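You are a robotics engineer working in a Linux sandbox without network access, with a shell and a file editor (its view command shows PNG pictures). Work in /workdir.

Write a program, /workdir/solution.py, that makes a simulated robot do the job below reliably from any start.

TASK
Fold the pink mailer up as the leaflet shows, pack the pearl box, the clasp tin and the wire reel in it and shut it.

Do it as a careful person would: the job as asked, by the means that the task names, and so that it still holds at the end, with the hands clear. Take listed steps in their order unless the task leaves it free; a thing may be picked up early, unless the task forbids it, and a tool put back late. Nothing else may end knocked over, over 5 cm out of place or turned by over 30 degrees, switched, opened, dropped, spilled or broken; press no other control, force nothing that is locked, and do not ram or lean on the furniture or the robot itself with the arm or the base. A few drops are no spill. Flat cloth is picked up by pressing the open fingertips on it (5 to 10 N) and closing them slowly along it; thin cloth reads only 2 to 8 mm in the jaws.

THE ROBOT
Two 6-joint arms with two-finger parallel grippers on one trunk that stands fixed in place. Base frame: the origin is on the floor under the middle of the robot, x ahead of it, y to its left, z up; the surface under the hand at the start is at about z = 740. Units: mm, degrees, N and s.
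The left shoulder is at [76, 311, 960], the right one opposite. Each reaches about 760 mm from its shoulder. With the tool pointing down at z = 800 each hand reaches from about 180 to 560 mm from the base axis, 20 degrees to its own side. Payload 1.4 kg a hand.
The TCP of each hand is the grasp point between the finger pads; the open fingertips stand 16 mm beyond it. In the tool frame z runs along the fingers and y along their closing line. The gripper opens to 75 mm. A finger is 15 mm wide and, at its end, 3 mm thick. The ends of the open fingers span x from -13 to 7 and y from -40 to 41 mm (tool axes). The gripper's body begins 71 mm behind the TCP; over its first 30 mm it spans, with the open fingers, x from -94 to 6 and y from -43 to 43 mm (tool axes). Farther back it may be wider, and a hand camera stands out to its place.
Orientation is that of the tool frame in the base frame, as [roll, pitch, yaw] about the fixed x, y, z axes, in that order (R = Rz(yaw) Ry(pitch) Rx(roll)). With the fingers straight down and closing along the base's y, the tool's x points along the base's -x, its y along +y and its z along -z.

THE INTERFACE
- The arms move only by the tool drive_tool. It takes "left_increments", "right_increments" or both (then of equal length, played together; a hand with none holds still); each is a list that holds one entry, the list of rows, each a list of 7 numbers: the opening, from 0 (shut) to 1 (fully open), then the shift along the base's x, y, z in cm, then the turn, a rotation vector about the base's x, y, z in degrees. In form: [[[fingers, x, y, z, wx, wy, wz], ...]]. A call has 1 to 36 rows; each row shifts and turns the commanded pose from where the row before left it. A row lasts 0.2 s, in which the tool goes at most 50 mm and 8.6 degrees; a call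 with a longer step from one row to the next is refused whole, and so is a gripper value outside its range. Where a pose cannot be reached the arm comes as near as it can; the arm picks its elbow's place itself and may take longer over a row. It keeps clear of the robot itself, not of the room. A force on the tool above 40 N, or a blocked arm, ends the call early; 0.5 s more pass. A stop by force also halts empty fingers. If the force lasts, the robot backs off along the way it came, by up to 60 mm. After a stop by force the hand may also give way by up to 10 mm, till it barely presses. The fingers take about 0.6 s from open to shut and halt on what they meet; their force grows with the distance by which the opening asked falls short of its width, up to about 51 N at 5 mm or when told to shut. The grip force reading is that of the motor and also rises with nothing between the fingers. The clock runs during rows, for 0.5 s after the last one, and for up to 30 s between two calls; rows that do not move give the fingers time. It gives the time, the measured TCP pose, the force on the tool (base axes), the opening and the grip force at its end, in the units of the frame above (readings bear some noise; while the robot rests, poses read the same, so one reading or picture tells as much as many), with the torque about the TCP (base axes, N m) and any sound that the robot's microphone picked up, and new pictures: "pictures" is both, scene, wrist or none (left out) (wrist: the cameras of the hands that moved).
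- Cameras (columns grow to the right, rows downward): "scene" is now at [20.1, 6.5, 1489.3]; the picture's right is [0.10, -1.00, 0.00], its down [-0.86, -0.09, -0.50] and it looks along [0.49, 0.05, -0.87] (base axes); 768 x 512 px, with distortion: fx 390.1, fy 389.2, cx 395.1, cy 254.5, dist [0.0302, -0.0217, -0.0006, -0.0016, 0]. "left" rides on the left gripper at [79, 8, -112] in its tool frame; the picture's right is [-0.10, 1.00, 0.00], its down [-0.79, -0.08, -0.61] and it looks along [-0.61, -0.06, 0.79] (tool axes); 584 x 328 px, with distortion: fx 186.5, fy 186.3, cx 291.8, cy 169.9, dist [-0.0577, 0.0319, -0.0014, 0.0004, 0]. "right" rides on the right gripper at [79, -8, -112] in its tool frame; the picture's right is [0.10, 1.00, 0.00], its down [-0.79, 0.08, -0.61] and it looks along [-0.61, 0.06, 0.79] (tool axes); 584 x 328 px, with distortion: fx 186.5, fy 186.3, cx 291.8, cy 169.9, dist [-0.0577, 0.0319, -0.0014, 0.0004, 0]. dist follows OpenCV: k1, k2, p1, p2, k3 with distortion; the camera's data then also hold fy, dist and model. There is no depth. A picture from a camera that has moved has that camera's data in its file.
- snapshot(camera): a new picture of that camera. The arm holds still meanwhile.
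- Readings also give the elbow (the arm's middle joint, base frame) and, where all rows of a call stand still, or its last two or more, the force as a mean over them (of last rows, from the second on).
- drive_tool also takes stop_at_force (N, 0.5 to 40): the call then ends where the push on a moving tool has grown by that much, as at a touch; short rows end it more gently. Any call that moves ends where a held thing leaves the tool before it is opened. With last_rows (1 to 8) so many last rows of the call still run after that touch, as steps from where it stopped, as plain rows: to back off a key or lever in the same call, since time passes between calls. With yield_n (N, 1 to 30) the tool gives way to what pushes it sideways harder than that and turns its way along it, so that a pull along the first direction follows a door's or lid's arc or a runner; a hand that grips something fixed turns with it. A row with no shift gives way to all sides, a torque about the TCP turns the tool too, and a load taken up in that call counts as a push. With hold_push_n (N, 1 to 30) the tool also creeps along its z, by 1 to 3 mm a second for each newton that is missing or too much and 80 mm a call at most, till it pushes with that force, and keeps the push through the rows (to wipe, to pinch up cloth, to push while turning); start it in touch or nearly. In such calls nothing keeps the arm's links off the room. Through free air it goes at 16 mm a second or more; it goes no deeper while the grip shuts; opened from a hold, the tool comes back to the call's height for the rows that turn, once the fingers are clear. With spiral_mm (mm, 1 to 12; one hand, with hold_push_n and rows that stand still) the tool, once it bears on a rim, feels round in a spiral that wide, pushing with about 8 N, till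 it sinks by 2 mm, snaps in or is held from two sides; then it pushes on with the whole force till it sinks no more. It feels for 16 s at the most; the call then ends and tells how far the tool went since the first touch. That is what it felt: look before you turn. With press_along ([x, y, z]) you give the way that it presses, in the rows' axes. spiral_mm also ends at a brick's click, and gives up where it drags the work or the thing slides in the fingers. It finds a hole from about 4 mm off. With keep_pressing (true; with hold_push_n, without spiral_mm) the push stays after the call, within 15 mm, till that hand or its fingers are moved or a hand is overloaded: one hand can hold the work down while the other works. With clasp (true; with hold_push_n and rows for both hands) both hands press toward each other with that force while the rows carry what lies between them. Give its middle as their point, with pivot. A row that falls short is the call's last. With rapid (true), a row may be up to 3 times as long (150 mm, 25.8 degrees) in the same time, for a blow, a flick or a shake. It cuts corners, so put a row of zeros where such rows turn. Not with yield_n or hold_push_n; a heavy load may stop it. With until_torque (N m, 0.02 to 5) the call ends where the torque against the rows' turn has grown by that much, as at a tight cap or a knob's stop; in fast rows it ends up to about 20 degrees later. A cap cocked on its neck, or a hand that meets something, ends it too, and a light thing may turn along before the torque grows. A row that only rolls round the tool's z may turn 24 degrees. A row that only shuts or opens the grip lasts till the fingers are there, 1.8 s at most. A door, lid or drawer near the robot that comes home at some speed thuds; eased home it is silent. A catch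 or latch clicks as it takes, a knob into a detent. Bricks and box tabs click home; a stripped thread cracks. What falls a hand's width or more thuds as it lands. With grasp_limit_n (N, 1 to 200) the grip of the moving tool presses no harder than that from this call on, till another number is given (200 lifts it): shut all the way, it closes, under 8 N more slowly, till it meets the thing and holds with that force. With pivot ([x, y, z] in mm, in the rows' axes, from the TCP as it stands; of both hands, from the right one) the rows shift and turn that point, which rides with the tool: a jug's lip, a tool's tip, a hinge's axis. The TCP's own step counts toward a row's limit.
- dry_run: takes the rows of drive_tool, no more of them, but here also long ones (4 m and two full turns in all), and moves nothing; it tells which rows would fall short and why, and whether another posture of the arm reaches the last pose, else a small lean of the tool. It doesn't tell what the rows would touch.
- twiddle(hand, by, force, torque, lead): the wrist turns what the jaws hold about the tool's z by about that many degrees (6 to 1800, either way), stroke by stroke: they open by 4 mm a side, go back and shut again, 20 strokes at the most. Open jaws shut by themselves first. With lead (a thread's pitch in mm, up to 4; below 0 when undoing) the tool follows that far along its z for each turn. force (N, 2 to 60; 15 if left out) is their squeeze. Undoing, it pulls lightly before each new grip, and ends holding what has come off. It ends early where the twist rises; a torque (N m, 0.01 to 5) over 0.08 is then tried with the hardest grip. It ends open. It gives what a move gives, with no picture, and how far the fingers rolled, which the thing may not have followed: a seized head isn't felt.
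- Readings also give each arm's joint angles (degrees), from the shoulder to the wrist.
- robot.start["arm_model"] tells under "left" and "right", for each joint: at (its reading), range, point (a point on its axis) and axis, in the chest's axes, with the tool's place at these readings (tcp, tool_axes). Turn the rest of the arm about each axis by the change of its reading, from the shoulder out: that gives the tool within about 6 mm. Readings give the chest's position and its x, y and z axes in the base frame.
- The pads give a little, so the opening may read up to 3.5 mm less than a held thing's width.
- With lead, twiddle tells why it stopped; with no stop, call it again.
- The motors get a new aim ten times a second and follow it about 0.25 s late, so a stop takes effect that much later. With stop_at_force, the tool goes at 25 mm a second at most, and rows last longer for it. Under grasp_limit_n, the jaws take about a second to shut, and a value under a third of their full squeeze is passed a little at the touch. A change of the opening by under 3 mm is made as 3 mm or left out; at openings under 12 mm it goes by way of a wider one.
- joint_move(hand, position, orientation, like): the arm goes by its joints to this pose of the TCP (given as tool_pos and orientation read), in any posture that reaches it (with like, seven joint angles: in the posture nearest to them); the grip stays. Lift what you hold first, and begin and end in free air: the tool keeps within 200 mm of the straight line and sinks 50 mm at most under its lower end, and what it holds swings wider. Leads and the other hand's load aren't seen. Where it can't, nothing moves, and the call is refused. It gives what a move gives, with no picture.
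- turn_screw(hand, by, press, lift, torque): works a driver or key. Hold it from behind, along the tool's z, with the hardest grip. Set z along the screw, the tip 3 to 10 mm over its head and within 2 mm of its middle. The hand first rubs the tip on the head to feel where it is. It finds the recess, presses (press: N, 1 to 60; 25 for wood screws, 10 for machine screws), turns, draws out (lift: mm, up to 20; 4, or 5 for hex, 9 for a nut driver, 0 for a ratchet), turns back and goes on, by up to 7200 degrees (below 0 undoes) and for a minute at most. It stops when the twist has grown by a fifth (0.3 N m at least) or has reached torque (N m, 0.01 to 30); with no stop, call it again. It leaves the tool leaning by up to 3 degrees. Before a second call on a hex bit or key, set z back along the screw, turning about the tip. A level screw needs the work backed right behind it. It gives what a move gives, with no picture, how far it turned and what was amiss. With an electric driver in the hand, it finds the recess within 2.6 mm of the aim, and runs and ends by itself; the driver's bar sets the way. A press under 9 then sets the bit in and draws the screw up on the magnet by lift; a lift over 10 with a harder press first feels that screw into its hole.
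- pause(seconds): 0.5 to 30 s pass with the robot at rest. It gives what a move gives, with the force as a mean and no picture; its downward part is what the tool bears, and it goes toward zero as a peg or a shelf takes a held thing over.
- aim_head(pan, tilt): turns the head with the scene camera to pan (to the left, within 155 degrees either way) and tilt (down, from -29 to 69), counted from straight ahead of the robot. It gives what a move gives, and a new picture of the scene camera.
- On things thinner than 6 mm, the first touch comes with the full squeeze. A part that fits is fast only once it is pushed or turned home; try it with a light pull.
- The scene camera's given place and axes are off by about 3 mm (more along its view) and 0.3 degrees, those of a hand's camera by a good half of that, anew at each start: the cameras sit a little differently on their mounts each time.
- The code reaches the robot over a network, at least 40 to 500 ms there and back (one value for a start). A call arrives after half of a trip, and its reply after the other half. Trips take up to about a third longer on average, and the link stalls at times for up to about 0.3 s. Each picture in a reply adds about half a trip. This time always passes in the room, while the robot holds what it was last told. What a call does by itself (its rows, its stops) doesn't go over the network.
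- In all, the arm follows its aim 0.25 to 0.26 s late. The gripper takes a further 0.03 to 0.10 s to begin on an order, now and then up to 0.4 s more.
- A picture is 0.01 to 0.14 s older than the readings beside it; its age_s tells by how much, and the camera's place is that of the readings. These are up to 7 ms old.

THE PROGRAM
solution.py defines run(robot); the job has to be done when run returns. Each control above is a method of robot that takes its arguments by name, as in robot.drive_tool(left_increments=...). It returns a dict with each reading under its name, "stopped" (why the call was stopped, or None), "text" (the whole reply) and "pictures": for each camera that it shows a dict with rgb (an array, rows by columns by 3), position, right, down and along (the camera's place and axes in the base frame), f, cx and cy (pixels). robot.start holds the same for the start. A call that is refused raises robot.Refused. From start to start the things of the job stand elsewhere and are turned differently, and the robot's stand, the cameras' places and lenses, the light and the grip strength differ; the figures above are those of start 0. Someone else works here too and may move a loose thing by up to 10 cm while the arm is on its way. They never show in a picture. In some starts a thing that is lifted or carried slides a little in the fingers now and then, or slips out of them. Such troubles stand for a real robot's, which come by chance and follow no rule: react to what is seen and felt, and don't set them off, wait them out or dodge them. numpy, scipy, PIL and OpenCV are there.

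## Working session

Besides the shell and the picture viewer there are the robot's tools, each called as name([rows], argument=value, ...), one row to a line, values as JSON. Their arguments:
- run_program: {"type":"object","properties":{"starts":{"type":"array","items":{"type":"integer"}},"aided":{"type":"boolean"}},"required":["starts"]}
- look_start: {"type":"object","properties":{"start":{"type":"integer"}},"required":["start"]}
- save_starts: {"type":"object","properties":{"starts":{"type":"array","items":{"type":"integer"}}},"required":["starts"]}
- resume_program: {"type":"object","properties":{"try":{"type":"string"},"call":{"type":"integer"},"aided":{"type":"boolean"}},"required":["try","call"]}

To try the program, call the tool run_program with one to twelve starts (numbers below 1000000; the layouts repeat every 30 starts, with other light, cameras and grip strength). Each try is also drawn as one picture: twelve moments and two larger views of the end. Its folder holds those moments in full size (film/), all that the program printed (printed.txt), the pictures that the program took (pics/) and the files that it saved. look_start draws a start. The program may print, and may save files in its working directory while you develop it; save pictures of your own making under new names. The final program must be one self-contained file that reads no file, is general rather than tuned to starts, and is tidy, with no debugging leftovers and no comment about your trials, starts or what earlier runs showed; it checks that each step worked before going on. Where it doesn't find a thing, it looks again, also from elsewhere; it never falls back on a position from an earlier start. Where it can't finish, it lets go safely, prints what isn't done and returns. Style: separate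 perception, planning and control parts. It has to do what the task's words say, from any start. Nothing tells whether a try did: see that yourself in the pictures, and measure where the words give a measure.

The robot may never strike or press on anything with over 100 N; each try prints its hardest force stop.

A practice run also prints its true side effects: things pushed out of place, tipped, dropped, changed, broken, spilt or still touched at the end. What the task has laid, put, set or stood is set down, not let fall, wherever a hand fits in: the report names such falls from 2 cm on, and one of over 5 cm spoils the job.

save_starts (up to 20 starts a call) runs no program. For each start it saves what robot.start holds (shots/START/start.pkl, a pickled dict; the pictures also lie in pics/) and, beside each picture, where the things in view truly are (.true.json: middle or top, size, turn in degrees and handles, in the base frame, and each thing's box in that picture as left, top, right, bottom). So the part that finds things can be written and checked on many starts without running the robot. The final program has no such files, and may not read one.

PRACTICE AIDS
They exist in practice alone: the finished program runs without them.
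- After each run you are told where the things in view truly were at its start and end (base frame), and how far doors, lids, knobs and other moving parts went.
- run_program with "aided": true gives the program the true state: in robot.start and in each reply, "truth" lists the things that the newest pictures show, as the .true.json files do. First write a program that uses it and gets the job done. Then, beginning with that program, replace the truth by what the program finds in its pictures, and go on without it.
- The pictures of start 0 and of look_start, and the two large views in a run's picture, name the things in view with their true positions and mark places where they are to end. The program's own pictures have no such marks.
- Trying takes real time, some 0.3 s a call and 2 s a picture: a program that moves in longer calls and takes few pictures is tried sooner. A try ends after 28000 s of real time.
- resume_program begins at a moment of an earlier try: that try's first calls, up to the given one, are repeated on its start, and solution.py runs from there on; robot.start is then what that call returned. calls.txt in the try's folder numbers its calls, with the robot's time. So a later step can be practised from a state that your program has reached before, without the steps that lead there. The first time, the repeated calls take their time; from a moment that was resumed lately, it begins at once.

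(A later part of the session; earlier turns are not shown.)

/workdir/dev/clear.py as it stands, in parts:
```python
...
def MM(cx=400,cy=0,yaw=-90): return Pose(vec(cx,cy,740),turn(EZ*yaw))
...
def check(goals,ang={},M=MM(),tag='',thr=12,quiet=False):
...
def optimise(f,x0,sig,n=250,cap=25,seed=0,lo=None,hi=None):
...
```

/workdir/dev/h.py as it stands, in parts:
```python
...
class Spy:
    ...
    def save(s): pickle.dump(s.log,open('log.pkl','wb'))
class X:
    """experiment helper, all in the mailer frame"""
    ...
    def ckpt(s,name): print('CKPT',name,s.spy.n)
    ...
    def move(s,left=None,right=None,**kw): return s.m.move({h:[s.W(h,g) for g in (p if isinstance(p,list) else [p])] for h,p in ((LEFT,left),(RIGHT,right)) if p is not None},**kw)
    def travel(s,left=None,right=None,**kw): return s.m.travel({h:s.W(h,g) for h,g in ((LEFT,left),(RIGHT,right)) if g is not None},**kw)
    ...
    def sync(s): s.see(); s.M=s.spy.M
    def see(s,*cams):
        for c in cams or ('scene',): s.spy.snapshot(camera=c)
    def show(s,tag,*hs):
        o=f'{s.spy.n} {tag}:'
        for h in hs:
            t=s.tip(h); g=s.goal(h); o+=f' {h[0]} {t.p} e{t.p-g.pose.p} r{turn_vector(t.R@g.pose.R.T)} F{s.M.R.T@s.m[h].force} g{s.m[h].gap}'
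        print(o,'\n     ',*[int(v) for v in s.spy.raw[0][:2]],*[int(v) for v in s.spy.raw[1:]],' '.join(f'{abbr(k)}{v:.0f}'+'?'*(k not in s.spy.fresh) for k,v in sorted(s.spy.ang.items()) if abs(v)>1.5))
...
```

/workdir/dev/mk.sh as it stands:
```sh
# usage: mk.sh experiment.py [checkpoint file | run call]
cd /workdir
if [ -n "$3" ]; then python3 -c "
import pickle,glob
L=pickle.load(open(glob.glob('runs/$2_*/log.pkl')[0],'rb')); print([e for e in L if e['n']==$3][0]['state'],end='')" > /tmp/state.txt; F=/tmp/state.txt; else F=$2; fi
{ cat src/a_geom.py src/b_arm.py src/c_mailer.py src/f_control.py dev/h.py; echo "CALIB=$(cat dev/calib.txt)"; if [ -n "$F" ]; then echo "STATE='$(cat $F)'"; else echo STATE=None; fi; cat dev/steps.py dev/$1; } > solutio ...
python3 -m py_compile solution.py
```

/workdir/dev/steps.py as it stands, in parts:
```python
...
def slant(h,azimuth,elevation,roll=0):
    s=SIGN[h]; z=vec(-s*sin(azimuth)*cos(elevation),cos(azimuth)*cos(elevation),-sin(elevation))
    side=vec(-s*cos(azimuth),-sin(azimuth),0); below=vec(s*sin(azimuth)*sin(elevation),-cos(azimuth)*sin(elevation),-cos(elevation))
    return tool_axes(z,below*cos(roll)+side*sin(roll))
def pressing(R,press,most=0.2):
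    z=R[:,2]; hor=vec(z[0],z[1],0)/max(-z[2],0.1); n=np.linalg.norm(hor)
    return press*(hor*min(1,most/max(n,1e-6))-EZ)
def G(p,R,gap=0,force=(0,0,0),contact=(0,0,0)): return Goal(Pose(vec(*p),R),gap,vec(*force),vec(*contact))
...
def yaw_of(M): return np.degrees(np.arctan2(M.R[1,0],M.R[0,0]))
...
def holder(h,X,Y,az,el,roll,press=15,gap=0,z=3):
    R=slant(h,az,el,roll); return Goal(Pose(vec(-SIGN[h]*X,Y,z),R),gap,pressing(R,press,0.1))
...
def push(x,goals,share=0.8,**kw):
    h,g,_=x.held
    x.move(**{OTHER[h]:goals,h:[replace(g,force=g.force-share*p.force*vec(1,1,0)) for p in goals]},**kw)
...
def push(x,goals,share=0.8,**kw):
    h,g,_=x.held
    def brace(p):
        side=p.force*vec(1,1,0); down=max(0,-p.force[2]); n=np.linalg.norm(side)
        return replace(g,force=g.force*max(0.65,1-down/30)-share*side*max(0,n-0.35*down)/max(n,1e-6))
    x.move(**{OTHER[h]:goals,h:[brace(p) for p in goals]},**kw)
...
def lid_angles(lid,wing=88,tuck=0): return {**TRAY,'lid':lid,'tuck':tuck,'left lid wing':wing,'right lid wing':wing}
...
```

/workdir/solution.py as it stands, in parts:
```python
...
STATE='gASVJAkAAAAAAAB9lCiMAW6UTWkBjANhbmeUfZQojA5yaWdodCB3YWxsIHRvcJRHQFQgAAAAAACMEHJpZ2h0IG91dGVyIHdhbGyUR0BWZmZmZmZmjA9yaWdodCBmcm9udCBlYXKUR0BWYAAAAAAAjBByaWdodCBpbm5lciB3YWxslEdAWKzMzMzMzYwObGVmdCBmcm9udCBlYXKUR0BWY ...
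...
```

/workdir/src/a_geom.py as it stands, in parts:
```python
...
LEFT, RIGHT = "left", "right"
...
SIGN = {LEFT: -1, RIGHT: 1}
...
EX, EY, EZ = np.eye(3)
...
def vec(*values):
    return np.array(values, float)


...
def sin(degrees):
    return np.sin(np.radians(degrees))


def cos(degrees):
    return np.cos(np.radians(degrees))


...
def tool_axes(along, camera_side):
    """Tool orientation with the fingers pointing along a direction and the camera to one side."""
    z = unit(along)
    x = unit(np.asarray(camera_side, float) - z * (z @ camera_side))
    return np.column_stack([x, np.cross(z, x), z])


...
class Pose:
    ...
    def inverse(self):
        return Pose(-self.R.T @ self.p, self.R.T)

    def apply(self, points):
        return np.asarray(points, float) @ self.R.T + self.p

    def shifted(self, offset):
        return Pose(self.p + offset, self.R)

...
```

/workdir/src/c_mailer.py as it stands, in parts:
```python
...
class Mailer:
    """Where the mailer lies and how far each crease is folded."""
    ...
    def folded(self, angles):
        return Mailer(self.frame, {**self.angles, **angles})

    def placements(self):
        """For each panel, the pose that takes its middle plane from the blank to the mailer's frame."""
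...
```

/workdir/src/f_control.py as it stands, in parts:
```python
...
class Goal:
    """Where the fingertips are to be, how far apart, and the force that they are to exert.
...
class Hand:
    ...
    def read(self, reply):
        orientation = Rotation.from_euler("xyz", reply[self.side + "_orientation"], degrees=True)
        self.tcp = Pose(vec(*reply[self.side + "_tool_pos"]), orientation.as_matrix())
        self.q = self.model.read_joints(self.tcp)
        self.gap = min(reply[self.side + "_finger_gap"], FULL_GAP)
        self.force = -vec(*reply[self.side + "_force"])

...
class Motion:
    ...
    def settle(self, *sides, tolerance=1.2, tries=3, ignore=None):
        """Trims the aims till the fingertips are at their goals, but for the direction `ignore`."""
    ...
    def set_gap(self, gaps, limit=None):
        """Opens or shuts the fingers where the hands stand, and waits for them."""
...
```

```bash
cd /workdir; cat >> dev/steps.py <<'EOF'
def curl_goal(lid,t,phi=70,X0=62,r=38,gap=0,back=0,load=0):
    P=Mailer(None).folded(lid_angles(lid,0,t)).placements(); L=P['lid']
    T=P['tuck']@Pose(vec(X0,229+r,0),tool_axes(-vec(sin(phi),cos(phi),0),vec(-cos(phi),sin(phi),0)))
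    M=4.3*(t-0.6*max(0,t-12))-4.5*(lid+0.6*max(0,-lid-12))
    return Goal(T.shifted(-T.R[:,2]*back),gap,-load*L.R[:,2]*M/109.5,T.inverse().apply(L.apply(vec(X0,229,0))))
def curl(x,lid0=0,top=138,lean=-33,trace=True,rest=8):
    h=RIGHT
    x.travel(right=G((230,-20,170),slant(h,60,35,0)))
    x.travel(right=curl_goal(lid0,0,gap=36,back=55)); x.move(right=curl_goal(lid0,0,gap=36)); x.m.settle(h)
    x.m.set_gap({h:0},limit=200); x.see(); x.show('grip',h)
    for seq in ((0.15,0.3),(0.45,0.6),(0.75,0.9,1)):
        push(x,[curl_goal(lean*s,top*s,load=1) for s in seq],speed=70)
        if trace: x.see(); x.show(f'{seq[-1]}',h)
    x.m.settle(h,tolerance=2); x.spy.pause(seconds=3); x.see(); x.show('held',h,LEFT); print(x.m[h].q)
    push(x,[curl_goal(lean*s,top*s) for s in (0.8,0.62)],speed=80); x.see(); x.show('back',h)
    push(x,[curl_goal(lean*s+4*(1-s),max(rest,top*s)) for s in (0.4,0.2,0)],speed=80); x.see(); x.show('straight',h)
    x.move(right=[curl_goal(4,rest,gap=30),curl_goal(4,rest,gap=30,back=55)],speed=50); x.see(); x.show('off',h)
EOF
cat > dev/t.py <<'EOF'
exec(open('/workdir/dev/clear.py').read())
for M in (MM(440,0,-90),MM(439,-4,-86),MM(425,0,-90),MM(455,0,-94)):
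  print(M.p,yaw_of(M))
  check({LEFT:holder(LEFT,-58,-9,14,62,12),RIGHT:curl_goal(0,0,gap=36,back=55)},lid_angles(0,0,0),M,'pre')
  for s in (0,.3,.6,.8,1):
    check({LEFT:holder(LEFT,-58,-9,14,62,12),RIGHT:curl_goal(-33*s,138*s,load=1,gap=3)},lid_angles(-33*s,0,138*s),M,f'{s}')
EOF
python3 dev/t.py
```

```text
[440.   0. 740.] -90.0
pre  l q[ 34.  38. 110.   5.  99.  30.] mg63 wind73 r q[-0. 46. 77. 59. 20. 90.] mg18 wind0 | l.body-left wall top 9, l.body-left inner wall 9, l.body-left outer wall 10, l.body-left front ear 11
0  l q[ 34.  38. 110.   5.  99.  30.] mg63 wind73 r q[  7.  43.  87.  34.  21. 109.] mg9 wind0 | r.finger-tuck -2, l.body-left wall top 9, l.body-left inner wall 9, l.body-left outer wall 10, l.body-left front ear 11
0.3  l q[ 34.  38. 110.   5.  99.  30.] mg63 wind73 r q[  7.  39. 102.  -4.  24. 105.] mg13 wind6 | r.finger-tuck -2, l.j5-tuck 7, l.body-left wall top 9, l.body-left inner wall 9, l.body-left outer wall 10, l.body-left front ear 11
0.6  l q[ 34.  38. 110.   5.  99.  30.] mg63 wind73 r q[  7.  43. 110. -41.  26.  98.] mg20 wind10 | r.finger-tuck -2, l.body-left wall top 9, l.body-left inner wall 9, l.body-left outer wall 10, l.body-left front ear 11, r.finger-right lid wing 11, l.j5-tuck 12
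0.8  l q[ 34.  38. 110.   5.  99.  30.] mg63 wind73 r q[  7.  51. 109. -64.  27.  92.] mg24 wind12 | r.finger-tuck -2, r.finger-right lid wing 7, l.body-left wall top 9, l.body-left inner wall 9, l.body-left outer wall 10, l.body-left front ear 11
1  l q[ 34.  38. 110.   5.  99.  30.] mg63 wind73 r q[  7.  61. 103. -84.  26.  87.] mg4 wind13 | r.finger-tuck -2, r.finger-right lid wing 4, l.body-left wall top 9, l.body-left inner wall 9, l.body-left outer wall 10, l.body-left front ear 11
[439.  -4. 740.] -86.0
pre  l q[ 35.  38. 110.   6. 102.  35.] mg63 wind73 r q[ 0. 54. 62. 76. 20. 79.] mg12 wind0 | l.body-left wall top 9, l.body-left inner wall 9, l.body-left outer wall 10, l.body-left front ear 11
0  l q[ 35.  38. 110.   6. 102.  35.] mg63 wind73 r q[ 7. 50. 75. 51. 20. 97.] mg18 wind0 | r.finger-tuck -2, l.body-left wall top 9, l.body-left inner wall 9, l.body-left outer wall 10, l.body-left front ear 11
0.3  l q[ 35.  38. 110.   6. 102.  35.] mg63 wind73 r q[ 7. 42. 94.  9. 21. 96.] mg19 wind5 | r.finger-tuck -2, l.body-left wall top 9, l.body-left inner wall 9, l.body-left outer wall 10, l.j5-tuck 10, l.body-left front ear 11
0.6  l q[ 35.  38. 110.   6. 102.  35.] mg63 wind73 r q[  7.  45. 104. -34.  22.  93.] mg20 wind10 | r.finger-tuck -2, l.body-left wall top 9, l.body-left inner wall 9, l.body-left outer wall 10, l.body-left front ear 11, r.finger-right lid wing 11
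0.8  l q[ 35.  38. 110.   6. 102.  35.] mg63 wind73 r q[  7.  53. 104. -60.  23.  91.] mg21 wind12 | r.finger-tuck -2, r.finger-right lid wing 7, l.body-left wall top 9, l.body-left inner wall 9, l.body-left outer wall 10, l.body-left front ear 11
1  l q[ 35.  38. 110.   6. 102.  35.] mg63 wind73 r q[  7.  63.  97. -82.  22.  89.] mg6 wind12 | r.finger-tuck -2, r.finger-right lid wing 4, l.body-left wall top 9, l.body-left inner wall 9, l.body-left outer wall 10, l.body-left front ear 11
[425.   0. 740.] -90.0
pre  l q[ 35.  37. 113.   4. 100.  31.] mg59 wind71 r q[-0. 42. 83. 57. 20. 90.] mg18 wind0 | l.body-left wall top 9, l.body-left inner wall 9, l.body-left outer wall 10, l.body-left front ear 11
0  l q[ 35.  37. 113.   4. 100.  31.] mg59 wind71 r q[  7.  40.  92.  31.  21. 110.] mg8 wind0 | r.finger-tuck -2, l.body-left wall top 9, l.body-left inner wall 9, l.body-left outer wall 10, l.body-left front ear 11
0.3  l q[ 35.  37. 113.   4. 100.  31.] mg59 wind71 r q[  7.  36. 107.  -6.  24. 105.] mg13 wind6 | r.finger-tuck -2, l.j5-tuck 8, l.body-left wall top 9, l.body-left inner wall 9, l.body-left outer wall 10, l.body-left front ear 11
0.6  l q[ 35.  37. 113.   4. 100.  31.] mg59 wind71 r q[  7.  41. 114. -44.  26.  98.] mg20 wind10 | r.finger-tuck -2, l.body-left wall top 9, l.body-left inner wall 9, l.body-left outer wall 10, l.body-left front ear 11, r.finger-right lid wing 11, l.j5-tuck 12
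0.8  l q[ 35.  37. 113.   4. 100.  31.] mg59 wind71 r q[  7.  49. 113. -67.  27.  92.] mg21 wind12 | r.finger-tuck -2, r.finger-right lid wing 7, l.body-left wall top 9, l.body-left inner wall 9, l.body-left outer wall 10, l.body-left front ear 11
1  l q[ 35.  37. 113.   4. 100.  31.] mg59 wind71 r q[  7.  60. 107. -87.  27.  87.] mg1 wind13 | r.finger-tuck -2, r.finger-right lid wing 4, l.body-left wall top 9, l.body-left inner wall 9, l.body-left outer wall 10, l.body-left front ear 11
[455.   0. 740.] -94.0
pre  l q[ 32.  41. 105.   7.  96.  24.] mg67 wind76 r q[ -1.  42.  84.  46.  20. 100.] mg18 wind0 | l.body-left wall top 9, l.body-left inner wall 9, l.body-left outer wall 10, l.body-left front ear 11
0  l q[ 32.  41. 105.   7.  96.  24.] mg67 wind76 r q[  6.  41.  92.  23.  22. 118.] mg-0 wind0 | r.finger-tuck -2, l.body-left wall top 9, l.body-left inner wall 9, l.body-left outer wall 10, l.body-left front ear 11
0.3  l q[ 32.  41. 105.   7.  96.  24.] mg67 wind76 r q[  6.  38. 105. -11.  27. 111.] mg7 wind6 | r.finger-tuck -2, l.j5-tuck 6, l.body-left wall top 9, l.body-left inner wall 9, l.body-left outer wall 10, l.body-left front ear 11
0.6  l q[ 32.  41. 105.   7.  96.  24.] mg67 wind76 r q[  6.  43. 111. -45.  30. 100.] mg18 wind11 | r.finger-tuck -2, l.body-left wall top 9, l.body-left inner wall 9, l.body-left outer wall 10, l.j5-tuck 10, l.body-left front ear 11, r.finger-right lid wing 11
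0.8  l q[ 32.  41. 105.   7.  96.  24.] mg67 wind76 r q[  6.  51. 110. -65.  30.  93.] mg23 wind13 | r.finger-tuck -2, r.finger-right lid wing 7, l.body-left wall top 9, l.body-left inner wall 9, l.body-left outer wall 10, l.body-left front ear 11
1  l q[ 32.  41. 105.   7.  96.  24.] mg67 wind76 r q[  6.  61. 104. -83.  30.  85.] mg5 wind14 | r.finger-tuck -2, r.finger-right lid wing 4, l.body-left wall top 9, l.body-left inner wall 9, l.body-left outer wall 10, l.body-left front ear 11
```

```bash
cd /workdir; sed -i 's/T.inverse().apply(L.apply(vec(X0,229,0))))/T.inverse().apply(L.apply(vec(10,229,0))))/' dev/steps.py; cat > dev/t.py <<'EOF'
exec(open('/workdir/dev/clear.py').read())
M=MM(440,0,-90)
def f(X,Y,az,el,roll,quiet=True):
    return [check({LEFT:holder(LEFT,X,Y,az,el,roll)},lid_angles(-33*s,0,138*s),M,f'{s}',quiet=quiet,thr=25) for s in (0,.3,.5,.7)]
for seed in (0,1):
    x=optimise(f,(-45,-9,14,62,12),(8,8,10,5,15),n=150,seed=seed,lo=(-60,-30,-20,45,-90),hi=(0,20,100,85,90)); f(*x,quiet=False)
EOF
python3 dev/t.py
```

```text
[-25, -8, -2, 61, -1] [(11, 'l.j5-tuck'), (13, 'l.body-front wall'), (13, 'l.body-front wall'), (13, 'l.body-front wall'), (13, 'l.body-front wall'), (14, 'l.finger-front wall')]
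0  l q[ 40.  44.  99.  15. 109.  38.] mg64 wind73 | l.body-front wall 13, l.finger-front wall 14, l.body-lid 24, l.j5-tuck 25
0.3  l q[ 40.  44.  99.  15. 109.  38.] mg64 wind73 | l.body-front wall 13, l.finger-front wall 14, l.j5-tuck 15
0.5  l q[ 40.  44.  99.  15. 109.  38.] mg64 wind73 | l.j5-tuck 11, l.body-front wall 13, l.finger-front wall 14
0.7  l q[ 40.  44.  99.  15. 109.  38.] mg64 wind73 | l.body-front wall 13, l.finger-front wall 14, l.j5-tuck 22
[-25, 7, -7, 56, -6] [(12, 'l.j5-tuck'), (16, 'l.body-front wall'), (16, 'l.body-front wall'), (16, 'l.body-front wall'), (16, 'l.body-front wall'), (17, 'l.j5-tuck')]
0  l q[ 41.  45.  97.  13. 115.  37.] mg62 wind79 | l.body-front wall 16, l.body-lid 19, l.finger-front wall 20
0.3  l q[ 41.  45.  97.  13. 115.  37.] mg62 wind79 | l.body-front wall 16, l.j5-tuck 17, l.finger-front wall 20
0.5  l q[ 41.  45.  97.  13. 115.  37.] mg62 wind79 | l.j5-tuck 12, l.body-front wall 16, l.finger-front wall 20
0.7  l q[ 41.  45.  97.  13. 115.  37.] mg62 wind79 | l.body-front wall 16, l.finger-front wall 20, l.j5-tuck 22
```

```bash
cd /workdir; cat >> dev/steps.py <<'EOF'
def wall_grip(h,Y=-15,z=42,el=55,gap=0,back=0,press=0):
    R=slant(h,0,el,0); return Goal(Pose(vec(SIGN[h]*94.5,Y,z)-R[:,2]*back,R),gap,-EZ*press)
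def take_wall(x,h,press=5):
    x.travel(**{h:wall_grip(h,gap=36,back=65)}); x.move(**{h:wall_grip(h,gap=36)}); x.m.settle(h)
    x.m.set_gap({h:0},limit=20); g=wall_grip(h,press=press); x.move(**{h:g},keep_trim=True); x.held=(h,g,[]); x.show('wall',h)
def leave_wall(x,h):
    x.move(**{h:[wall_grip(h),wall_grip(h,gap=36)]},rest=2); x.move(**{h:wall_grip(h,gap=36,back=70)})
EOF
cat > dev/t.py <<'EOF'
exec(open('/workdir/dev/clear.py').read())
M=MM(440,0,-90)
for el in (50,58,66):
  for s in (0,.3,.5,.7): check({LEFT:wall_grip(LEFT,el=el,gap=10),RIGHT:curl_goal(-33*s,138*s)},lid_angles(-33*s,0,138*s),M,f'{el} {s}',thr=25)
EOF
python3 dev/t.py | sed 's/r q.*|/|/; s/r\.[a-z]*-[a-z ]* -\?[0-9]*,\?//g' | cut -c1-250
cat > dev/e29.py <<'EOF'
def run(robot):
    x=X(robot,8,STATE)
    try:
        x.sync(); take_wall(x,LEFT); curl(x); leave_wall(x,LEFT); x.see(); x.show('done'); x.ckpt('curled')
    finally: x.spy.save()
EOF
sh dev/mk.sh e29.py 058 340
```

```text
50 0  l q[ 36.  26. 124.  -5. 112.  29.] mg51 wind0 | l.finger-left wall top -9, l.finger-left front ear -7, l.finger-left inner wall -6, l.finger-left outer wall -4,  l.finger-front wall 19, 
50 0.3  l q[ 36.  26. 124.  -5. 112.  29.] mg51 wind0 | l.finger-left wall top -9, l.finger-left front ear -7, l.finger-left inner wall -6, l.finger-left outer wall -4,  l.finger-front wall 19, 
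50 0.5  l q[ 36.  26. 124.  -5. 112.  29.] mg51 wind0 | l.finger-left wall top -9, l.finger-left front ear -7, l.finger-left inner wall -6, l.finger-left outer wall -4,   l.finger-front wall 19
50 0.7  l q[ 36.  26. 124.  -5. 112.  29.] mg51 wind0 | l.finger-left wall top -9, l.finger-left front ear -7, l.finger-left inner wall -6, l.finger-left outer wall -4,   l.finger-front wall 19, 
58 0  l q[ 34.  29. 116.   8. 107.  29.] mg59 wind0 | l.finger-left wall top -7, l.finger-left front ear -7, l.finger-left inner wall -5, l.finger-left outer wall -4,  l.finger-left back ear 24,  l.finger-front wall 25
58 0.3  l q[ 34.  29. 116.   8. 107.  29.] mg59 wind0 | l.finger-left wall top -7, l.finger-left front ear -7, l.finger-left inner wall -5, l.finger-left outer wall -4,   l.finger-left back ear 24, l.finger-front wall 25
58 0.5  l q[ 34.  29. 116.   8. 107.  29.] mg59 wind0 | l.finger-left wall top -7, l.finger-left front ear -7, l.finger-left inner wall -5, l.finger-left outer wall -4,   l.finger-left back ear 24, l.finger-front wall 25
58 0.7  l q[ 34.  29. 116.   8. 107.  29.] mg59 wind0 | l.finger-left wall top -7, l.finger-left front ear -7, l.finger-left inner wall -5, l.finger-left outer wall -4,   l.finger-left back ear 24,  l.finger-front wall 25
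66 0  l q[ 32.  32. 107.  20. 102.  29.] mg68 wind0 | l.finger-left front ear -6, l.finger-left inner wall -4, l.finger-left outer wall -3,  l.finger-left wall top 5, l.j5-tuck 14, l.finger-left back ear 21, l.body-left lid wing 22, l.body-lid 22, 
66 0.3  l q[ 32.  32. 107.  20. 102.  29.] mg68 wind0 | l.finger-left front ear -6, l.finger-left inner wall -4, l.finger-left outer wall -3,  l.finger-left wall top 5, l.j5-tuck 13,  l.finger-left back ear 21
66 0.5  l q[ 32.  32. 107.  20. 102.  29.] mg68 wind0 | l.finger-left front ear -6, l.finger-left inner wall -4, l.finger-left outer wall -3,  l.finger-left wall top 5,  l.finger-left back ear 21
66 0.7  l q[ 32.  32. 107.  20. 102.  29.] mg68 wind0 | l.finger-left front ear -6, l.finger-left inner wall -4, l.finger-left outer wall -3,  l.finger-left wall top 5,  l.body-tuck 19, l.finger-left back ear 21, 
```

resume_program(try="058_start8", call=340, aided=true)

```text
start 8: the program ran to its end; ended at 669 s after 35 calls; force stops 0; side effects: none; picture: runs/062_start8/film.png
truly, at the start (base frame, mm): pink mailer middle [394.0, -21.0, 741.0], turned -88.0 degrees; pearl box middle [666.0, 266.0, 748.0], turned 91.0 degrees; pink mailer inside top [398.0, -21.0, 743.0], turned -88.0 degrees; clasp tin middle [423.0, 296.0, 748.0], turned 148.0 degrees; wire reel middle [491.0, -398.0, 748.0], turned 29.0 degrees; pink mailer right wall top middle [400.0, -186.0, 741.0], turned to 0.0 degrees (shut 90.0, open 0.0); pink mailer right outer wall middle [399.0, -151.0, 741.0], turned to -0.0 degrees (shut 90.0, open 0.0); pink mailer right front ear middle [312.0, -144.0, 741.0], turned to -0.0 degrees (shut 90.0, open 0.0); pink mailer right inner wall middle [402.0, -220.0, 741.0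], turned to 0.0 degrees (shut 90.0, open 0.0); pink mailer left front ear middle [303.0, 95.0, 741.0], turned to -0.0 degrees (shut 90.0, open 0.0); pink mailer left outer wall middle [389.0, 109.0, 741.0], turned to -0.0 degrees (shut 90.0, open 0.0); pink mailer left wall top middle [387.0, 144.0, 741.0], turned to 0.0 degrees (shut 90.0, open 0.0); pink mailer right back ear middle [485.0, -138.0, 741.0], turned to 0.0 degrees (shut 90.0, open 0.0); pink mailer left inner wall middle [386.0, 178.0, 741.0], turned to 0.0 degrees (shut 90.0, open 0.0); pink mailer front wall middle [306.0, -25.0, 741.0], turned to 0.0 degrees (shut 90.0, open 0.0); pink mailer left back ear middle [476.0, 102.0, 741.0], turned to 0.0 degrees (shut 90.0, open 0.0)
truly, at the end (base frame, mm): pink mailer middle [439.0, -4.0, 741.0], turned -87.0 degrees; pearl box middle [666.0, 266.0, 748.0], turned 91.0 degrees; pink mailer inside top [443.0, -3.0, 743.0], turned -87.0 degrees; clasp tin middle [424.0, 268.0, 748.0], turned 147.0 degrees; wire reel middle [491.0, -398.0, 748.0], turned 29.0 degrees; pink mailer left wall top middle [434.0, 91.0, 805.0], turned to 80.8 degrees (shut 90.0, open 0.0); pink mailer left inner wall middle [434.0, 88.0, 775.0], turned to 98.4 degrees (shut 90.0, open 0.0); pink mailer left outer wall middle [434.0, 95.0, 773.0], turned to 89.6 degrees (shut 90.0, open 0.0); pink mailer right lid wing middle [510.0, -110.0, 859.0], turned to -0.5 degrees (shut 90.0, open 0.0); pink mailer front wall middle [383.0, -7.0, 773.0], turned to 89.4 degrees (shut 90.0, open 0.0); pink mailer left lid wing middle [496.0, 110.0, 859.0], turned to 1.3 degrees (shut 90.0, open 0.0); pink mailer tuck flap middle [496.0, 0.0, 937.0], turned to 40.6 degrees (shut 90.0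, open 0.0); pink mailer lid middle [503.0, 0.0, 859.0], turned to -9.6 degrees (shut 90.0, open 0.0); pink mailer back wall middle [495.0, 0.0, 773.0], turned to 90.9 degrees (shut 90.0, open 0.0); pink mailer right wall top middle [445.0, -99.0, 805.0], turned to 80.5 degrees (shut 90.0, open 0.0); pink mailer right inner wall middle [445.0, -95.0, 775.0], turned to 98.7 degrees (shut 90.0, open 0.0)
truly, parts that move: pink mailer right wall top turns from 90 (shut) to 0 (open) degrees: 0 at the start, 0 to 80.5 on the way, 80.5 at the end; pink mailer right outer wall turns from 90 (shut) to 0 (open) degrees: -0 at the start, -0 to 89.7 on the way, 89.6 at the end; pink mailer right front ear turns from 90 (shut) to 0 (open) degrees: -0 at the start, -0 to 89.5 on the way, 89.5 at the end; pink mailer right inner wall turns from 90 (shut) to 0 (open) degrees: 0 at the start, 0 to 101.3 on the way, 98.7 at the end; pink mailer left front ear turns from 90 (shut) to 0 (open) degrees: -0 at the start, -0 to -0 on the way, -0 at the end; pink mailer left outer wall turns from 90 (shut) to 0 (open) degrees: -0 at the start, -0 to 90 on the way, 89.6 at the end; pink mailer left wall top turns from 90 (shut) to 0 (open) degrees: 0 at the start, 0 to 81.1 on the way, 80.8 at the end; pink mailer right back ear turns from 90 (shut) to 0 (open) degrees: 0 at the start, 0 to 0 on the way, 0 at the end
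348 wall: l [-93.6 -16.8  41.5] e[ 0.9 -1.8 -0.5] r[-0.1 -0.1  0.2] F[ 1.4 -0.6 -3.7] g8.8 
      440 -4 -86 0 BW89 FW89 LBE90? LFE90? LIW99 LOW90 LWT81 RBE90? RFE90 RIW99 RLW-3? ROW90? RWT80
357 grip: r [ 62.1  64.1 214.8] e[0.1 0.3 2.9] r[0.3 0.1 0.1] F[ 0.6  0.2 -0.9] g2.0 
      440 -4 -86 0 BW89 FW89 LBE90? LFE90? LIW99 LOW90 LWT81 RBE90? RFE90? RIW99 RLW-3 ROW90? RWT80
359 0.3: r [ 62.5  62.8 208.1] e[0.5 0.2 3.4] r[-1.4  0.6 -0.3] F[-1.3 -0.3 -2.8] g2.2 
      440 -4 -86 0 BW87 FW89 LBE90? LFE90? LIW99 LOW90 LWT81 lid-7 RBE90? RFE90? RIW99 RLW-3 ROW90? RWT80 tuck37
361 0.6: r [ 61.2  65.3 187.5] e[-0.8 -0.9  2.9] r[-0.5  0.3  0.6] F[-1.1  3.8 -1.9] g2.2 
      440 -4 -86 0 BW85 FW89 LBE90? LFE90? LIW99 LOW90 LWT81 lid-14 RBE90? RFE90? RIW99 RLW-3 ROW90? RWT80 tuck79
   MARGIN right [ 62.   84.5 145.6] [  7.   62.6 100.7 -89.6  24.4  92.5]
363 1: r [ 63.3  84.6 148. ] e[1.3 0.2 2.4] r[-1.  -0.4  0.8] F[-0.5  3.1 -3.9] g2.2 
      440 -4 -86 0 BW84 FW89 LBE90? LFE90? LIW99 LOW90 LWT81 lid-27 RBE90? RFE90? RIW99 RLW-10 ROW90? RWT80 tuck134
366 held: r [ 62.6  84.1 147.2] e[ 0.6 -0.4  1.6] r[ 0.8 -0.3  0.8] F[-2.3  1.7 -4.4] g2.2 l [-94.1 -15.7  41.9] e[ 0.4 -0.7 -0.1] r[-0.4 -0.2  0.2] F[-0.5  0.4 -6. ] g8.8 
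      440 -4 -86 0 BW85 FW89 LBE90? LFE90? LIW99 LOW90 LWT81 lid-27 RBE90? RFE90? RIW99 RLW-11 ROW90? RWT80 tuck136
[  6.9  62.6 100.1 -89.4  23.7  92.1]
368 back: r [ 60.9  66.3 184.3] e[-1.1 -0.3  1.5] r[1.  0.1 0.7] F[-0.6 -3.   0.3] g2.2 
      440 -4 -86 0 BW87 FW89 LBE90? LFE90? LIW99 LOW90 LWT81 lid-20 RBE90? RFE90? RIW99 ROW90? RWT80 tuck86
370 straight: r [ 61.2  52.  213.4] e[-0.8  3.8  2. ] r[ 1.8 -0.   0.2] F[ 2.2  3.  -1.9] g2.0 
      439 -4 -87 0 BW91 FW89 LBE90? LFE90? LIW99 LOW90 LWT81 lid-4 RBE90? RFE90? RIW99 ROW90? RWT80 tuck14
372 off: r [111.   44.  227.3] e[-2.7 -1.  -2.5] r[-0.6  0.1  0.4] F[0.7 1.3 1.5] g29.9 
      439 -4 -87 0 BW91 FW89 LBE90? LFE90? LIW99 LOW90 LWT81 lid-10 RBE90? RFE90? RIW99 ROW90? RWT80 tuck41
375 done: 
      439 -4 -87 0 BW91 FW89 LBE90? LFE90? LIW98 LOW90 LWT81 lid-10 RBE90? RFE90? RIW99 ROW90? RWT80 tuck41
CKPT curled 375
```

```bash
cd /workdir; cat > dev/e30.py <<'EOF'
def run(robot):
    x=X(robot,8,STATE); h=RIGHT
    try:
        x.see()
        for t,wait in ((-10,2),(60,1),(85,1),(110,1),(60,1),(30,0.5)):
            a=x.spy.ang; L,T=a['lid'],a['tuck']
            x.move(right=curl_goal(L,T,gap=30,back=45)); x.move(right=curl_goal(L,T,gap=30)); x.m.set_gap({h:0},limit=200)
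            L1=-0.15*t
            x.move(right=[curl_goal(L+(L1-L)*s,T+(t-T)*s) for s in (0.33,0.66,1)]); x.m.settle(h,tolerance=3); x.spy.pause(seconds=wait); x.see(); u=x.spy.ang['tuck']; f=x.M.R.T@x.m[h].force
            x.move(right=[curl_goal(L1,t,gap=40),curl_goal(L1,t,gap=40,back=45)],speed=40); x.see()
            print('to',u,'F',f,'rest',x.spy.ang['tuck'],'lid',x.spy.ang['lid'])
            x.spy.pause(seconds=5); x.see(); print('    later',x.spy.ang['tuck'],x.spy.ang['lid'])
    finally: x.spy.save()
EOF
sh dev/mk.sh e30.py 062 372
```

```text
(no output)
```

resume_program(try="062_start8", call=32, aided=true)

```text
start 8: the program ran to its end; ended at 189 s after 65 calls; force stops 0; side effects: none; picture: runs/063_start8/film.png
truly, at the start (base frame, mm): pink mailer middle [394.0, -21.0, 741.0], turned -88.0 degrees; pearl box middle [666.0, 266.0, 748.0], turned 91.0 degrees; pink mailer inside top [398.0, -21.0, 743.0], turned -88.0 degrees; clasp tin middle [423.0, 296.0, 748.0], turned 148.0 degrees; wire reel middle [491.0, -398.0, 748.0], turned 29.0 degrees; pink mailer right wall top middle [400.0, -186.0, 741.0], turned to 0.0 degrees (shut 90.0, open 0.0); pink mailer right outer wall middle [399.0, -151.0, 741.0], turned to -0.0 degrees (shut 90.0, open 0.0); pink mailer right front ear middle [312.0, -144.0, 741.0], turned to -0.0 degrees (shut 90.0, open 0.0); pink mailer right inner wall middle [402.0, -220.0, 741.0], turned to 0.0 degrees (shut 90.0, open 0.0); pink mailer left front ear middle [303.0, 95.0, 741.0], turned to -0.0 degrees (shut 90.0, open 0.0); pink mailer left outer wall middle [389.0, 109.0, 741.0], turned to -0.0 degrees (shut 90.0, open 0.0); pink mailer left wall top middle [387.0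, 144.0, 741.0], turned to 0.0 degrees (shut 90.0, open 0.0); pink mailer right back ear middle [485.0, -138.0, 741.0], turned to 0.0 degrees (shut 90.0, open 0.0); pink mailer left inner wall middle [386.0, 178.0, 741.0], turned to 0.0 degrees (shut 90.0, open 0.0); pink mailer front wall middle [306.0, -25.0, 741.0], turned to 0.0 degrees (shut 90.0, open 0.0); pink mailer left back ear middle [476.0, 102.0, 741.0], turned to 0.0 degrees (shut 90.0, open 0.0)
truly, at the end (base frame, mm): pink mailer middle [396.0, -14.0, 742.0], turned -91.0 degrees; pearl box middle [666.0, 266.0, 748.0], turned 91.0 degrees; pink mailer inside top [400.0, -14.0, 743.0], turned -91.0 degrees; clasp tin middle [423.0, 296.0, 748.0], turned 148.0 degrees; wire reel middle [491.0, -398.0, 748.0], turned 29.0 degrees; pink mailer right back ear middle [480.0, -136.0, 742.0], turned to 0.0 degrees (shut 90.0, open 0.0); pink mailer right lid wing middle [568.0, -128.0, 748.0], turned to 17.0 degrees (shut 90.0, open 0.0); pink mailer right outer wall middle [393.0, -144.0, 742.0], turned to 0.0 degrees (shut 90.0, open 0.0); pink mailer back wall middle [484.0, -16.0, 741.0], turned to 0.0 degrees (shut 90.0, open 0.0); pink mailer right wall top middle [392.0, -179.0, 742.0], turned to 0.0 degrees (shut 90.0, open 0.0); pink mailer lid middle [570.0, -18.0, 741.0], turned to 0.0 degrees (shut 90.0, open 0.0); pink mailer right inner wall middle [391.0, -213.0, 742.0], turned to 0.0 degrees (shut 90.0, open 0.0); pink mailer right front ear middle [306.0, -132.0, 742.0], turned to 0.1 degrees (shut 90.0, open 0.0); pink mailer tuck flap middle [653.0, -20.0, 742.0], turned to 0.3 degrees (shut 90.0, open 0.0); pink mailer front wall middle [308.0, -12.0, 742.0], turned to -0.0 degrees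 (shut 90.0, open 0.0); pink mailer left back ear middle [485.0, 104.0, 742.0], turned to 0.1 degrees (shut 90.0, open 0.0)
truly, parts that move: pink mailer right wall top turns from 90 (shut) to 0 (open) degrees: 0 at the start, 0 to 0 on the way, 0 at the end; pink mailer right outer wall turns from 90 (shut) to 0 (open) degrees: -0 at the start, -0 to 0.1 on the way, 0 at the end; pink mailer right front ear turns from 90 (shut) to 0 (open) degrees: -0 at the start, -0 to 0.1 on the way, 0.1 at the end; pink mailer right inner wall turns from 90 (shut) to 0 (open) degrees: 0 at the start, 0 to 0 on the way, 0 at the end; pink mailer left front ear turns from 90 (shut) to 0 (open) degrees: -0 at the start, -0.1 to -0 on the way, -0 at the end; pink mailer left outer wall turns from 90 (shut) to 0 (open) degrees: -0 at the start, -0 to -0 on the way, 0 at the end; pink mailer left wall top turns from 90 (shut) to 0 (open) degrees: 0 at the start, 0 to 0 on the way, 0 at the end; pink mailer right back ear turns from 90 (shut) to 0 (open) degrees: 0 at the start, 0 to 0.2 on the way, 0 at the end
   ! 380 right hand out of reach, approached as far as the arm can: row 2 (row 2: joint 4 at its end (1 is at the shoulder); short by 4.0 mm and 2.0 degrees)
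to 40.6 F [ 0.3  1.3 -0.3] rest 0.3 lid 0.0
    later 0.3 0.0
to 0.3 F [-1.  -0.1 -1.9] rest 0.3 lid 0.0
    later 0.3 0.0
to 0.3 F [ 0.7  0.6 -2. ] rest 0.3 lid 0.0
    later 0.3 0.0
to 0.3 F [-0.8 -1.4  0.9] rest 0.3 lid 0.0
    later 0.3 0.0
to 0.3 F [-0.7 -0.6  0.1] rest 0.3 lid 0.0
    later 0.3 0.0
to 0.3 F [-1.  -2.4  0.4] rest 0.3 lid 0.0
    later 0.3 0.0
```

resume_program(try="062_start8", call=372, aided=true)

```text
start 8: the program ran to its end; ended at 771 s after 63 calls; force stops 0; side effects: mailer left side is still touched; mailer left inner is still touched; picture: runs/064_start8/film.png
truly, at the start (base frame, mm): pink mailer middle [394.0, -21.0, 741.0], turned -88.0 degrees; pearl box middle [666.0, 266.0, 748.0], turned 91.0 degrees; pink mailer inside top [398.0, -21.0, 743.0], turned -88.0 degrees; clasp tin middle [423.0, 296.0, 748.0], turned 148.0 degrees; wire reel middle [491.0, -398.0, 748.0], turned 29.0 degrees; pink mailer right wall top middle [400.0, -186.0, 741.0], turned to 0.0 degrees (shut 90.0, open 0.0); pink mailer right outer wall middle [399.0, -151.0, 741.0], turned to -0.0 degrees (shut 90.0, open 0.0); pink mailer right front ear middle [312.0, -144.0, 741.0], turned to -0.0 degrees (shut 90.0, open 0.0); pink mailer right inner wall middle [402.0, -220.0, 741.0], turned to 0.0 degrees (shut 90.0, open 0.0); pink mailer left front ear middle [303.0, 95.0, 741.0], turned to -0.0 degrees (shut 90.0, open 0.0); pink mailer left outer wall middle [389.0, 109.0, 741.0], turned to -0.0 degrees (shut 90.0, open 0.0); pink mailer left wall top middle [387.0, 144.0, 741.0], turned to 0.0 degrees (shut 90.0, open 0.0); pink mailer right back ear middle [485.0, -138.0, 741.0], turned to 0.0 degrees (shut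 90.0, open 0.0); pink mailer left inner wall middle [386.0, 178.0, 741.0], turned to 0.0 degrees (shut 90.0, open 0.0); pink mailer front wall middle [306.0, -25.0, 741.0], turned to 0.0 degrees (shut 90.0, open 0.0); pink mailer left back ear middle [476.0, 102.0, 741.0], turned to 0.0 degrees (shut 90.0, open 0.0)
truly, at the end (base frame, mm): pink mailer middle [440.0, -4.0, 741.0], turned -86.0 degrees; pearl box middle [666.0, 266.0, 748.0], turned 91.0 degrees; pink mailer inside top [444.0, -4.0, 743.0], turned -86.0 degrees; clasp tin middle [424.0, 268.0, 748.0], turned 147.0 degrees; wire reel middle [491.0, -398.0, 748.0], turned 29.0 degrees; pink mailer left front ear middle [402.0, 89.0, 772.0], turned to 89.5 degrees (shut 90.0, open 0.0); pink mailer left wall top middle [434.0, 91.0, 805.0], turned to 80.9 degrees (shut 90.0, open 0.0); pink mailer left inner wall middle [434.0, 88.0, 775.0], turned to 99.4 degrees (shut 90.0, open 0.0); pink mailer left outer wall middle [434.0, 94.0, 773.0], turned to 89.7 degrees (shut 90.0, open 0.0); pink mailer front wall middle [383.0, -8.0, 773.0], turned to 89.6 degrees (shut 90.0, open 0.0); pink mailer right lid wing middle [513.0, -110.0, 859.0], turned to -2.8 degrees (shut 90.0, open 0.0); pink mailer left lid wing middle [497.0, 110.0, 859.0], turned to 1.1 degrees (shut 90.0, open 0.0); pink mailer tuck flap middle [503.0, 0.0, 939.0], turned to 31.7 degrees (shut 90.0, open 0.0); pink mailer back wall middle [496.0, 0.0, 773.0], turned to 90.2 degrees (shut 90.0, open 0.0); pink mailer lid middle [505.0, 0.0, 859.0], turned to -9.4 degrees (shut 90.0, open 0.0); pink mailer right wall top middle [446.0, -99.0, 805.0], turned to 80.6 degrees (shut 90.0, open 0.0)
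truly, parts that move: pink mailer right wall top turns from 90 (shut) to 0 (open) degrees: 0 at the start, 0 to 80.6 on the way, 80.6 at the end; pink mailer right outer wall turns from 90 (shut) to 0 (open) degrees: -0 at the start, -0 to 89.6 on the way, 89.6 at the end; pink mailer right front ear turns from 90 (shut) to 0 (open) degrees: -0 at the start, -0 to -0 on the way, -0 at the end; pink mailer right inner wall turns from 90 (shut) to 0 (open) degrees: 0 at the start, 0 to 98.8 on the way, 98.6 at the end; pink mailer left front ear turns from 90 (shut) to 0 (open) degrees: -0 at the start, -0 to 89.5 on the way, 89.5 at the end; pink mailer left outer wall turns from 90 (shut) to 0 (open) degrees: -0 at the start, -0 to 90.2 on the way, 89.7 at the end; pink mailer left wall top turns from 90 (shut) to 0 (open) degrees: 0 at the start, 0 to 81.1 on the way, 80.9 at the end; pink mailer right back ear turns from 90 (shut) to 0 (open) degrees: 0 at the start, 0 to 0 on the way, 0 at the end
to -7.4 F [ 0.9 -2.2  1.1] rest 15.1 lid -13.0
    later 15.1 -13.0
to 57.9 F [ 1.  -2.3 -1.3] rest 31.0 lid -9.1
    later 31.0 -9.1
to 81.2 F [ 0.9  0.4 -1.5] rest 31.0 lid -9.3
    later 31.0 -9.3
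to 107.6 F [-1.4  0.2 -4. ] rest 47.5 lid -13.0
    later 47.5 -13.0
to 58.6 F [ 0.3 -2.4 -1.2] rest 47.6 lid -9.7
    later 47.6 -9.7
to 30.5 F [-1.  -0.6  0.8] rest 31.7 lid -9.3
    later 31.7 -9.4
```

```bash
cd /workdir; cat >> dev/steps.py <<'EOF'
def bend_goal(lid,t,phi=60,X0=62,r=38,gap=0,back=0,load=0,flip=1):
    P=Mailer(None).folded(lid_angles(lid,85,t)).placements(); L=P['lid']
    T=P['tuck']@Pose(vec(X0,229+r,0),tool_axes(-vec(sin(phi),cos(phi),0),flip*vec(-cos(phi),sin(phi),0)))
    M=4.3*(t-0.5*max(0,t-20))+35*(t>0)-4.5*(lid-24)
    return Goal(T.shifted(-T.R[:,2]*back),gap,-load*L.R[:,2]*M/109.5,T.inverse().apply(L.apply(vec(10,229,0))))
def top_holder(h,Y=-5,O=(60,60,0),press=14):
    R=slant(h,*O); return Goal(Pose(vec(SIGN[h]*95,Y,66),R),0,pressing(R,press,0.1))
EOF
cat > dev/t.py <<'EOF'
exec(open('/workdir/dev/clear.py').read())
def f(phi,X0,r,L1,top,flip,M,quiet=True):
    out=[check({RIGHT:bend_goal(24,0,phi,X0,r,36,50,flip=flip)},lid_angles(24,85,0),M,'pre',quiet=quiet)]
    for s in (0,.5,1):
        L=24+(L1-24)*s; t=top*s
        o=check({RIGHT:bend_goal(L,t,phi,X0,r,3,load=1,flip=flip)},lid_angles(L,85,t),M,f'{L:.0f} {t:.0f}',quiet=quiet); out.append([e for e in o if 'finger-tuck' not in e[1]])
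    return out
for M in (MM(444,0,-90),MM(480,0,-90)):
 for top in (65,80):
  for flip in (1,-1):
    print(M.p,top,flip)
    x=optimise(lambda phi,X0,r:f(phi,X0,r,15,top,flip,M),(65,62,36),(12,5,4),n=50,lo=(0,20,22),hi=(100,64,42))
    f(*x,15,top,flip,M,False)
EOF
python3 dev/t.py | cut -c1-200
```

```text
[444.   0. 740.] 65 1
[59, 64, 39] [(19, 'r.joint'), (19, 'r.joint'), (23, 'r.joint'), (23, 'r.finger-right lid wing'), (29, 'r.joint'), (33, 'r.finger-lid')]
pre  r q[  2.  20. 114.  21.  32.  94.] mg24 wind0 | 
24 0  r q[  9.  24. 116.   6.  35. 104.] mg14 wind0 | r.finger-tuck -2
20 32  r q[  9.  23. 132. -33.  39. 100.] mg18 wind10 | r.finger-tuck -2
15 65  r q[ 10.  34. 138. -73.  41.  93.] mg14 wind16 | r.finger-tuck -2
[444.   0. 740.] 65 -1
[10, 51, 28] [(33, 'r.joint'), (37, 'r.joint'), (43, 'r.finger-tuck'), (46, 'r.joint'), (47, 'r.wx'), (47, 'r.finger-lid')]
pre  r q[ 40.  21.  80.  56.  96. -53.] mg32 wind0 | 
24 0  r q[ 39.  26.  83.  47.  96. -54.] mg41 wind0 | r.finger-tuck -4
20 32  r q[ 47.  14. 117.   3. 116. -58.] mg58 wind11 | r.finger-tuck -4
15 65  r q[ 52.  27. 137. -59. 130. -78.] mg28 wind9 | r.finger-tuck -4
[444.   0. 740.] 80 1
[75, 64, 37] [(9, 'r.joint'), (10, 'r.finger-right lid wing'), (12, 'r.joint'), (18, 'r.joint'), (21, 'r.finger-right lid wing'), (22, 'r.finger-lid')]
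pre  r q[  0.  32. 111.  14.  15.  90.] mg13 wind0 | 
24 0  r q[  7.  34. 116. -12.  19. 111.] mg7 wind0 | r.finger-tuck -2
20 40  r q[  7.  37. 125. -49.  22. 101.] mg17 wind10 | r.finger-tuck -2
15 80  r q[  7.  47. 124. -83.  22.  89.] mg4 wind17 | r.finger-tuck -2, r.finger-right lid wing 10
[444.   0. 740.] 80 -1
[88, 54, 22] [(4, 'r.joint'), (7, 'r.joint'), (8, 'r.finger-right lid wing'), (14, 'r.joint'), (16, 'r.joint'), (22, 'r.finger-lid')]
pre  r q[  3.  26. 124. -31.   4. -51.] mg2 wind0 | 
24 0  r q[ 10.  30. 126. -56.  11. -32.] mg9 wind0 | r.finger-tuck -4
20 40  r q[ 11.  33. 134. -72.  13. -62.] mg11 wind13 | r.finger-tuck -4
15 80  r q[ 11.  44. 133. -88.  13. -93.] mg-1 wind18 | r.finger-tuck -4, r.finger-right lid wing 8
[480.   0. 740.] 65 1
[52, 64, 37] [(20, 'r.joint'), (23, 'r.joint'), (24, 'r.joint'), (24, 'r.finger-right lid wing'), (28, 'r.joint'), (35, 'r.finger-lid')]
pre  r q[  4.  22. 105.  27.  40.  95.] mg23 wind0 | 
24 0  r q[  9.  27. 105.  15.  42. 103.] mg15 wind0 | r.finger-tuck -2
20 32  r q[ 10.  24. 125. -26.  46.  99.] mg19 wind11 | r.finger-tuck -2
15 65  r q[ 11.  35. 134. -69.  48.  93.] mg18 wind17 | r.finger-tuck -2
[480.   0. 740.] 65 -1
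[10, 51, 28] [(35, 'r.joint'), (35, 'r.joint'), (43, 'r.joint'), (43, 'r.finger-tuck'), (47, 'r.finger-lid'), (47, 'r.finger-right lid wing')]
pre  r q[ 37.  28.  70.  58.  95. -56.] mg30 wind0 | 
24 0  r q[ 36.  33.  73.  50.  95. -56.] mg38 wind0 | r.finger-tuck -4
20 32  r q[ 43.  19. 111.   3. 113. -61.] mg56 wind12 | r.finger-tuck -4
15 65  r q[ 47.  30. 131. -57. 126. -79.] mg30 wind11 | r.finger-tuck -4
[480.   0. 740.] 80 1
[70, 64, 39] [(12, 'r.joint'), (13, 'r.finger-right lid wing'), (17, 'r.joint'), (23, 'r.joint'), (24, 'r.joint'), (26, 'r.finger-right lid wing')]
pre  r q[  0.  34. 102.  21.  20.  91.] mg18 wind0 | 
24 0  r q[  7.  36. 105.   1.  23. 106.] mg12 wind0 | r.finger-tuck -2
20 40  r q[  7.  37. 119. -42.  26.  99.] mg19 wind10 | r.finger-tuck -2
15 80  r q[  7.  49. 120. -81.  27.  89.] mg7 wind18 | r.finger-tuck -2
[480.   0. 740.] 80 -1
[84, 54, 25] [(7, 'r.joint'), (11, 'r.joint'), (11, 'r.finger-right lid wing'), (16, 'r.joint'), (19, 'r.joint'), (26, 'r.finger-lid')]
pre  r q[  3.  28. 110.  -2.   8. -69.] mg6 wind0 | 
24 0  r q[ 10.  30. 115. -30.  13. -46.] mg11 wind0 | r.finger-tuck -4
20 40  r q[ 11.  33. 127. -58.  16. -69.] mg14 wind13 | r.finger-tuck -4
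15 80  r q[ 11.  46. 128. -85.  17. -92.] mg2 wind18 | r.finger-tuck -4, r.finger-right lid wing 11
```

```bash
cd /workdir; cat >> dev/steps.py <<'EOF'
def tuck_goal(lid,t,r=39,X0=0,load=1,S=(40,70,0),E=(20,35,0),lift=5,rest=36,mu=0.6):
    P=Mailer(None).folded(lid_angles(lid,85,t)).placements()['tuck']; n,u=P.R[:,2],P.R[:,1]
    R=slant(RIGHT,*(vec(*S)+(vec(*E)-S)*np.clip((lid+t-66)/100,0,1)))
    N=(35+4.3*(t-max(rest,0.5*t-4)))/r; Ml=4.5*(lid-max(16,0.5*lid-6))+70
    T=np.clip((Ml-N*(r+109.5*cos(t)))/(109.5*max(sin(t),0.2)),-mu*N,mu*N)
    return Goal(Pose(P.apply(vec(X0,229+r,-lift)),R),0,load*(N*n+T*u))
TUCK=[(24,42),(36,54),(44,72),(48,92),(50,111),(59,112),(67,109)]
EOF
cat > dev/t.py <<'EOF'
exec(open('/workdir/dev/clear.py').read())
M=MM(444,0,-90)
def f(a,b,c,d,e,g,u,v,w,quiet=True):
    H=top_holder(LEFT,O=(u,v,w))
    out=[check({RIGHT:tuck_goal(L,t,S=(a,b,c),E=(d,e,g)),LEFT:H},lid_angles(L,85,t),M,f'{L} {t}',quiet=quiet,thr=20) for L,t in TUCK[::2]]
    out+=[check({RIGHT:bend_goal(L,t,10,40,28,3,flip=-1),LEFT:H},lid_angles(L,85,t),M,f'b{L} {t}',quiet=quiet,thr=20) for L,t in ((24,0),(15,75))]
    return [[e for e in o if not (e[1].startswith('l.finger-left') and 'wing' not in e[1]) and not (k>3 and e[1]=='r.finger-tuck')] for k,o in enumerate(out)]
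x=optimise(f,(40,70,-30,30,35,-30,70,55,0),(12,6,20,12,5,20,10,5,20),n=120,lo=(0,50,-90,0,25,-90,30,48,-90),hi=(100,85,90,70,50,90,100,75,90))
f(*x,quiet=False)
EOF
time python3 dev/t.py | cut -c1-330
```

```text
[5, 74, -90, 2, 30, -16, 87, 48, -47] [(5, 'l.finger-left lid wing'), (6, 'l.finger-left lid wing'), (8, 'l.finger-left lid wing'), (9, 'l.finger-lid'), (10, 'r.joint'), (10, 'l.body-tuck')]
24 42  r q[ 47.  43.  57.  69. 101. -49.] mg19 wind8 l q[  18.   27.  117.   18.   51. -110.] mg8 wind81 | l.body-tuck 10, l.finger-left lid wing 12, r.finger-tuck 16, l.finger-left wall top 18, l.finger-left outer wall 18
44 72  r q[ 54.  28.  98.  28. 118.  -9.] mg59 wind10 l q[  18.   27.  117.   18.   51. -110.] mg8 wind81 | l.finger-left lid wing 5, l.finger-tuck 15, l.finger-left wall top 18, l.finger-left outer wall 18
50 111  r q[ 56.  26. 119.  -8. 133.  16.] mg45 wind14 l q[  18.   27.  117.   18.   51. -110.] mg8 wind81 | l.finger-left lid wing 6, l.finger-tuck 14, l.finger-left wall top 18, l.finger-left outer wall 18, l.finger-lid 19
67 109  r q[ 57.  30. 123. -18. 135.  20.] mg41 wind17 l q[  18.   27.  117.   18.   51. -110.] mg8 wind81 | l.finger-left lid wing 8, l.finger-lid 9, r.finger-tuck 15, l.finger-left wall top 18, l.finger-left outer wall 18, r.finger-lid 19, r.finger-front wall 19, l.finger-tuck 20
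b24 0  r q[ 41.  28.  81.  48.  96. -53.] mg40 wind0 l q[  18.   27.  117.   18.   51. -110.] mg8 wind81 | r.finger-tuck -4, l.finger-left lid wing 12, l.finger-left wall top 18, l.finger-left outer wall 18
b15 75  r q[ 53.  40. 136. -83. 133. -88.] mg5 wind0 l q[  18.   27.  117.   18.   51. -110.] mg8 wind81 | r.finger-tuck -4, l.finger-left wall top 18, l.finger-left outer wall 18, l.finger-left lid wing 19, l.body-tuck 19
real	0m24.139s
user	0m23.429s
sys	0m0.109s
```

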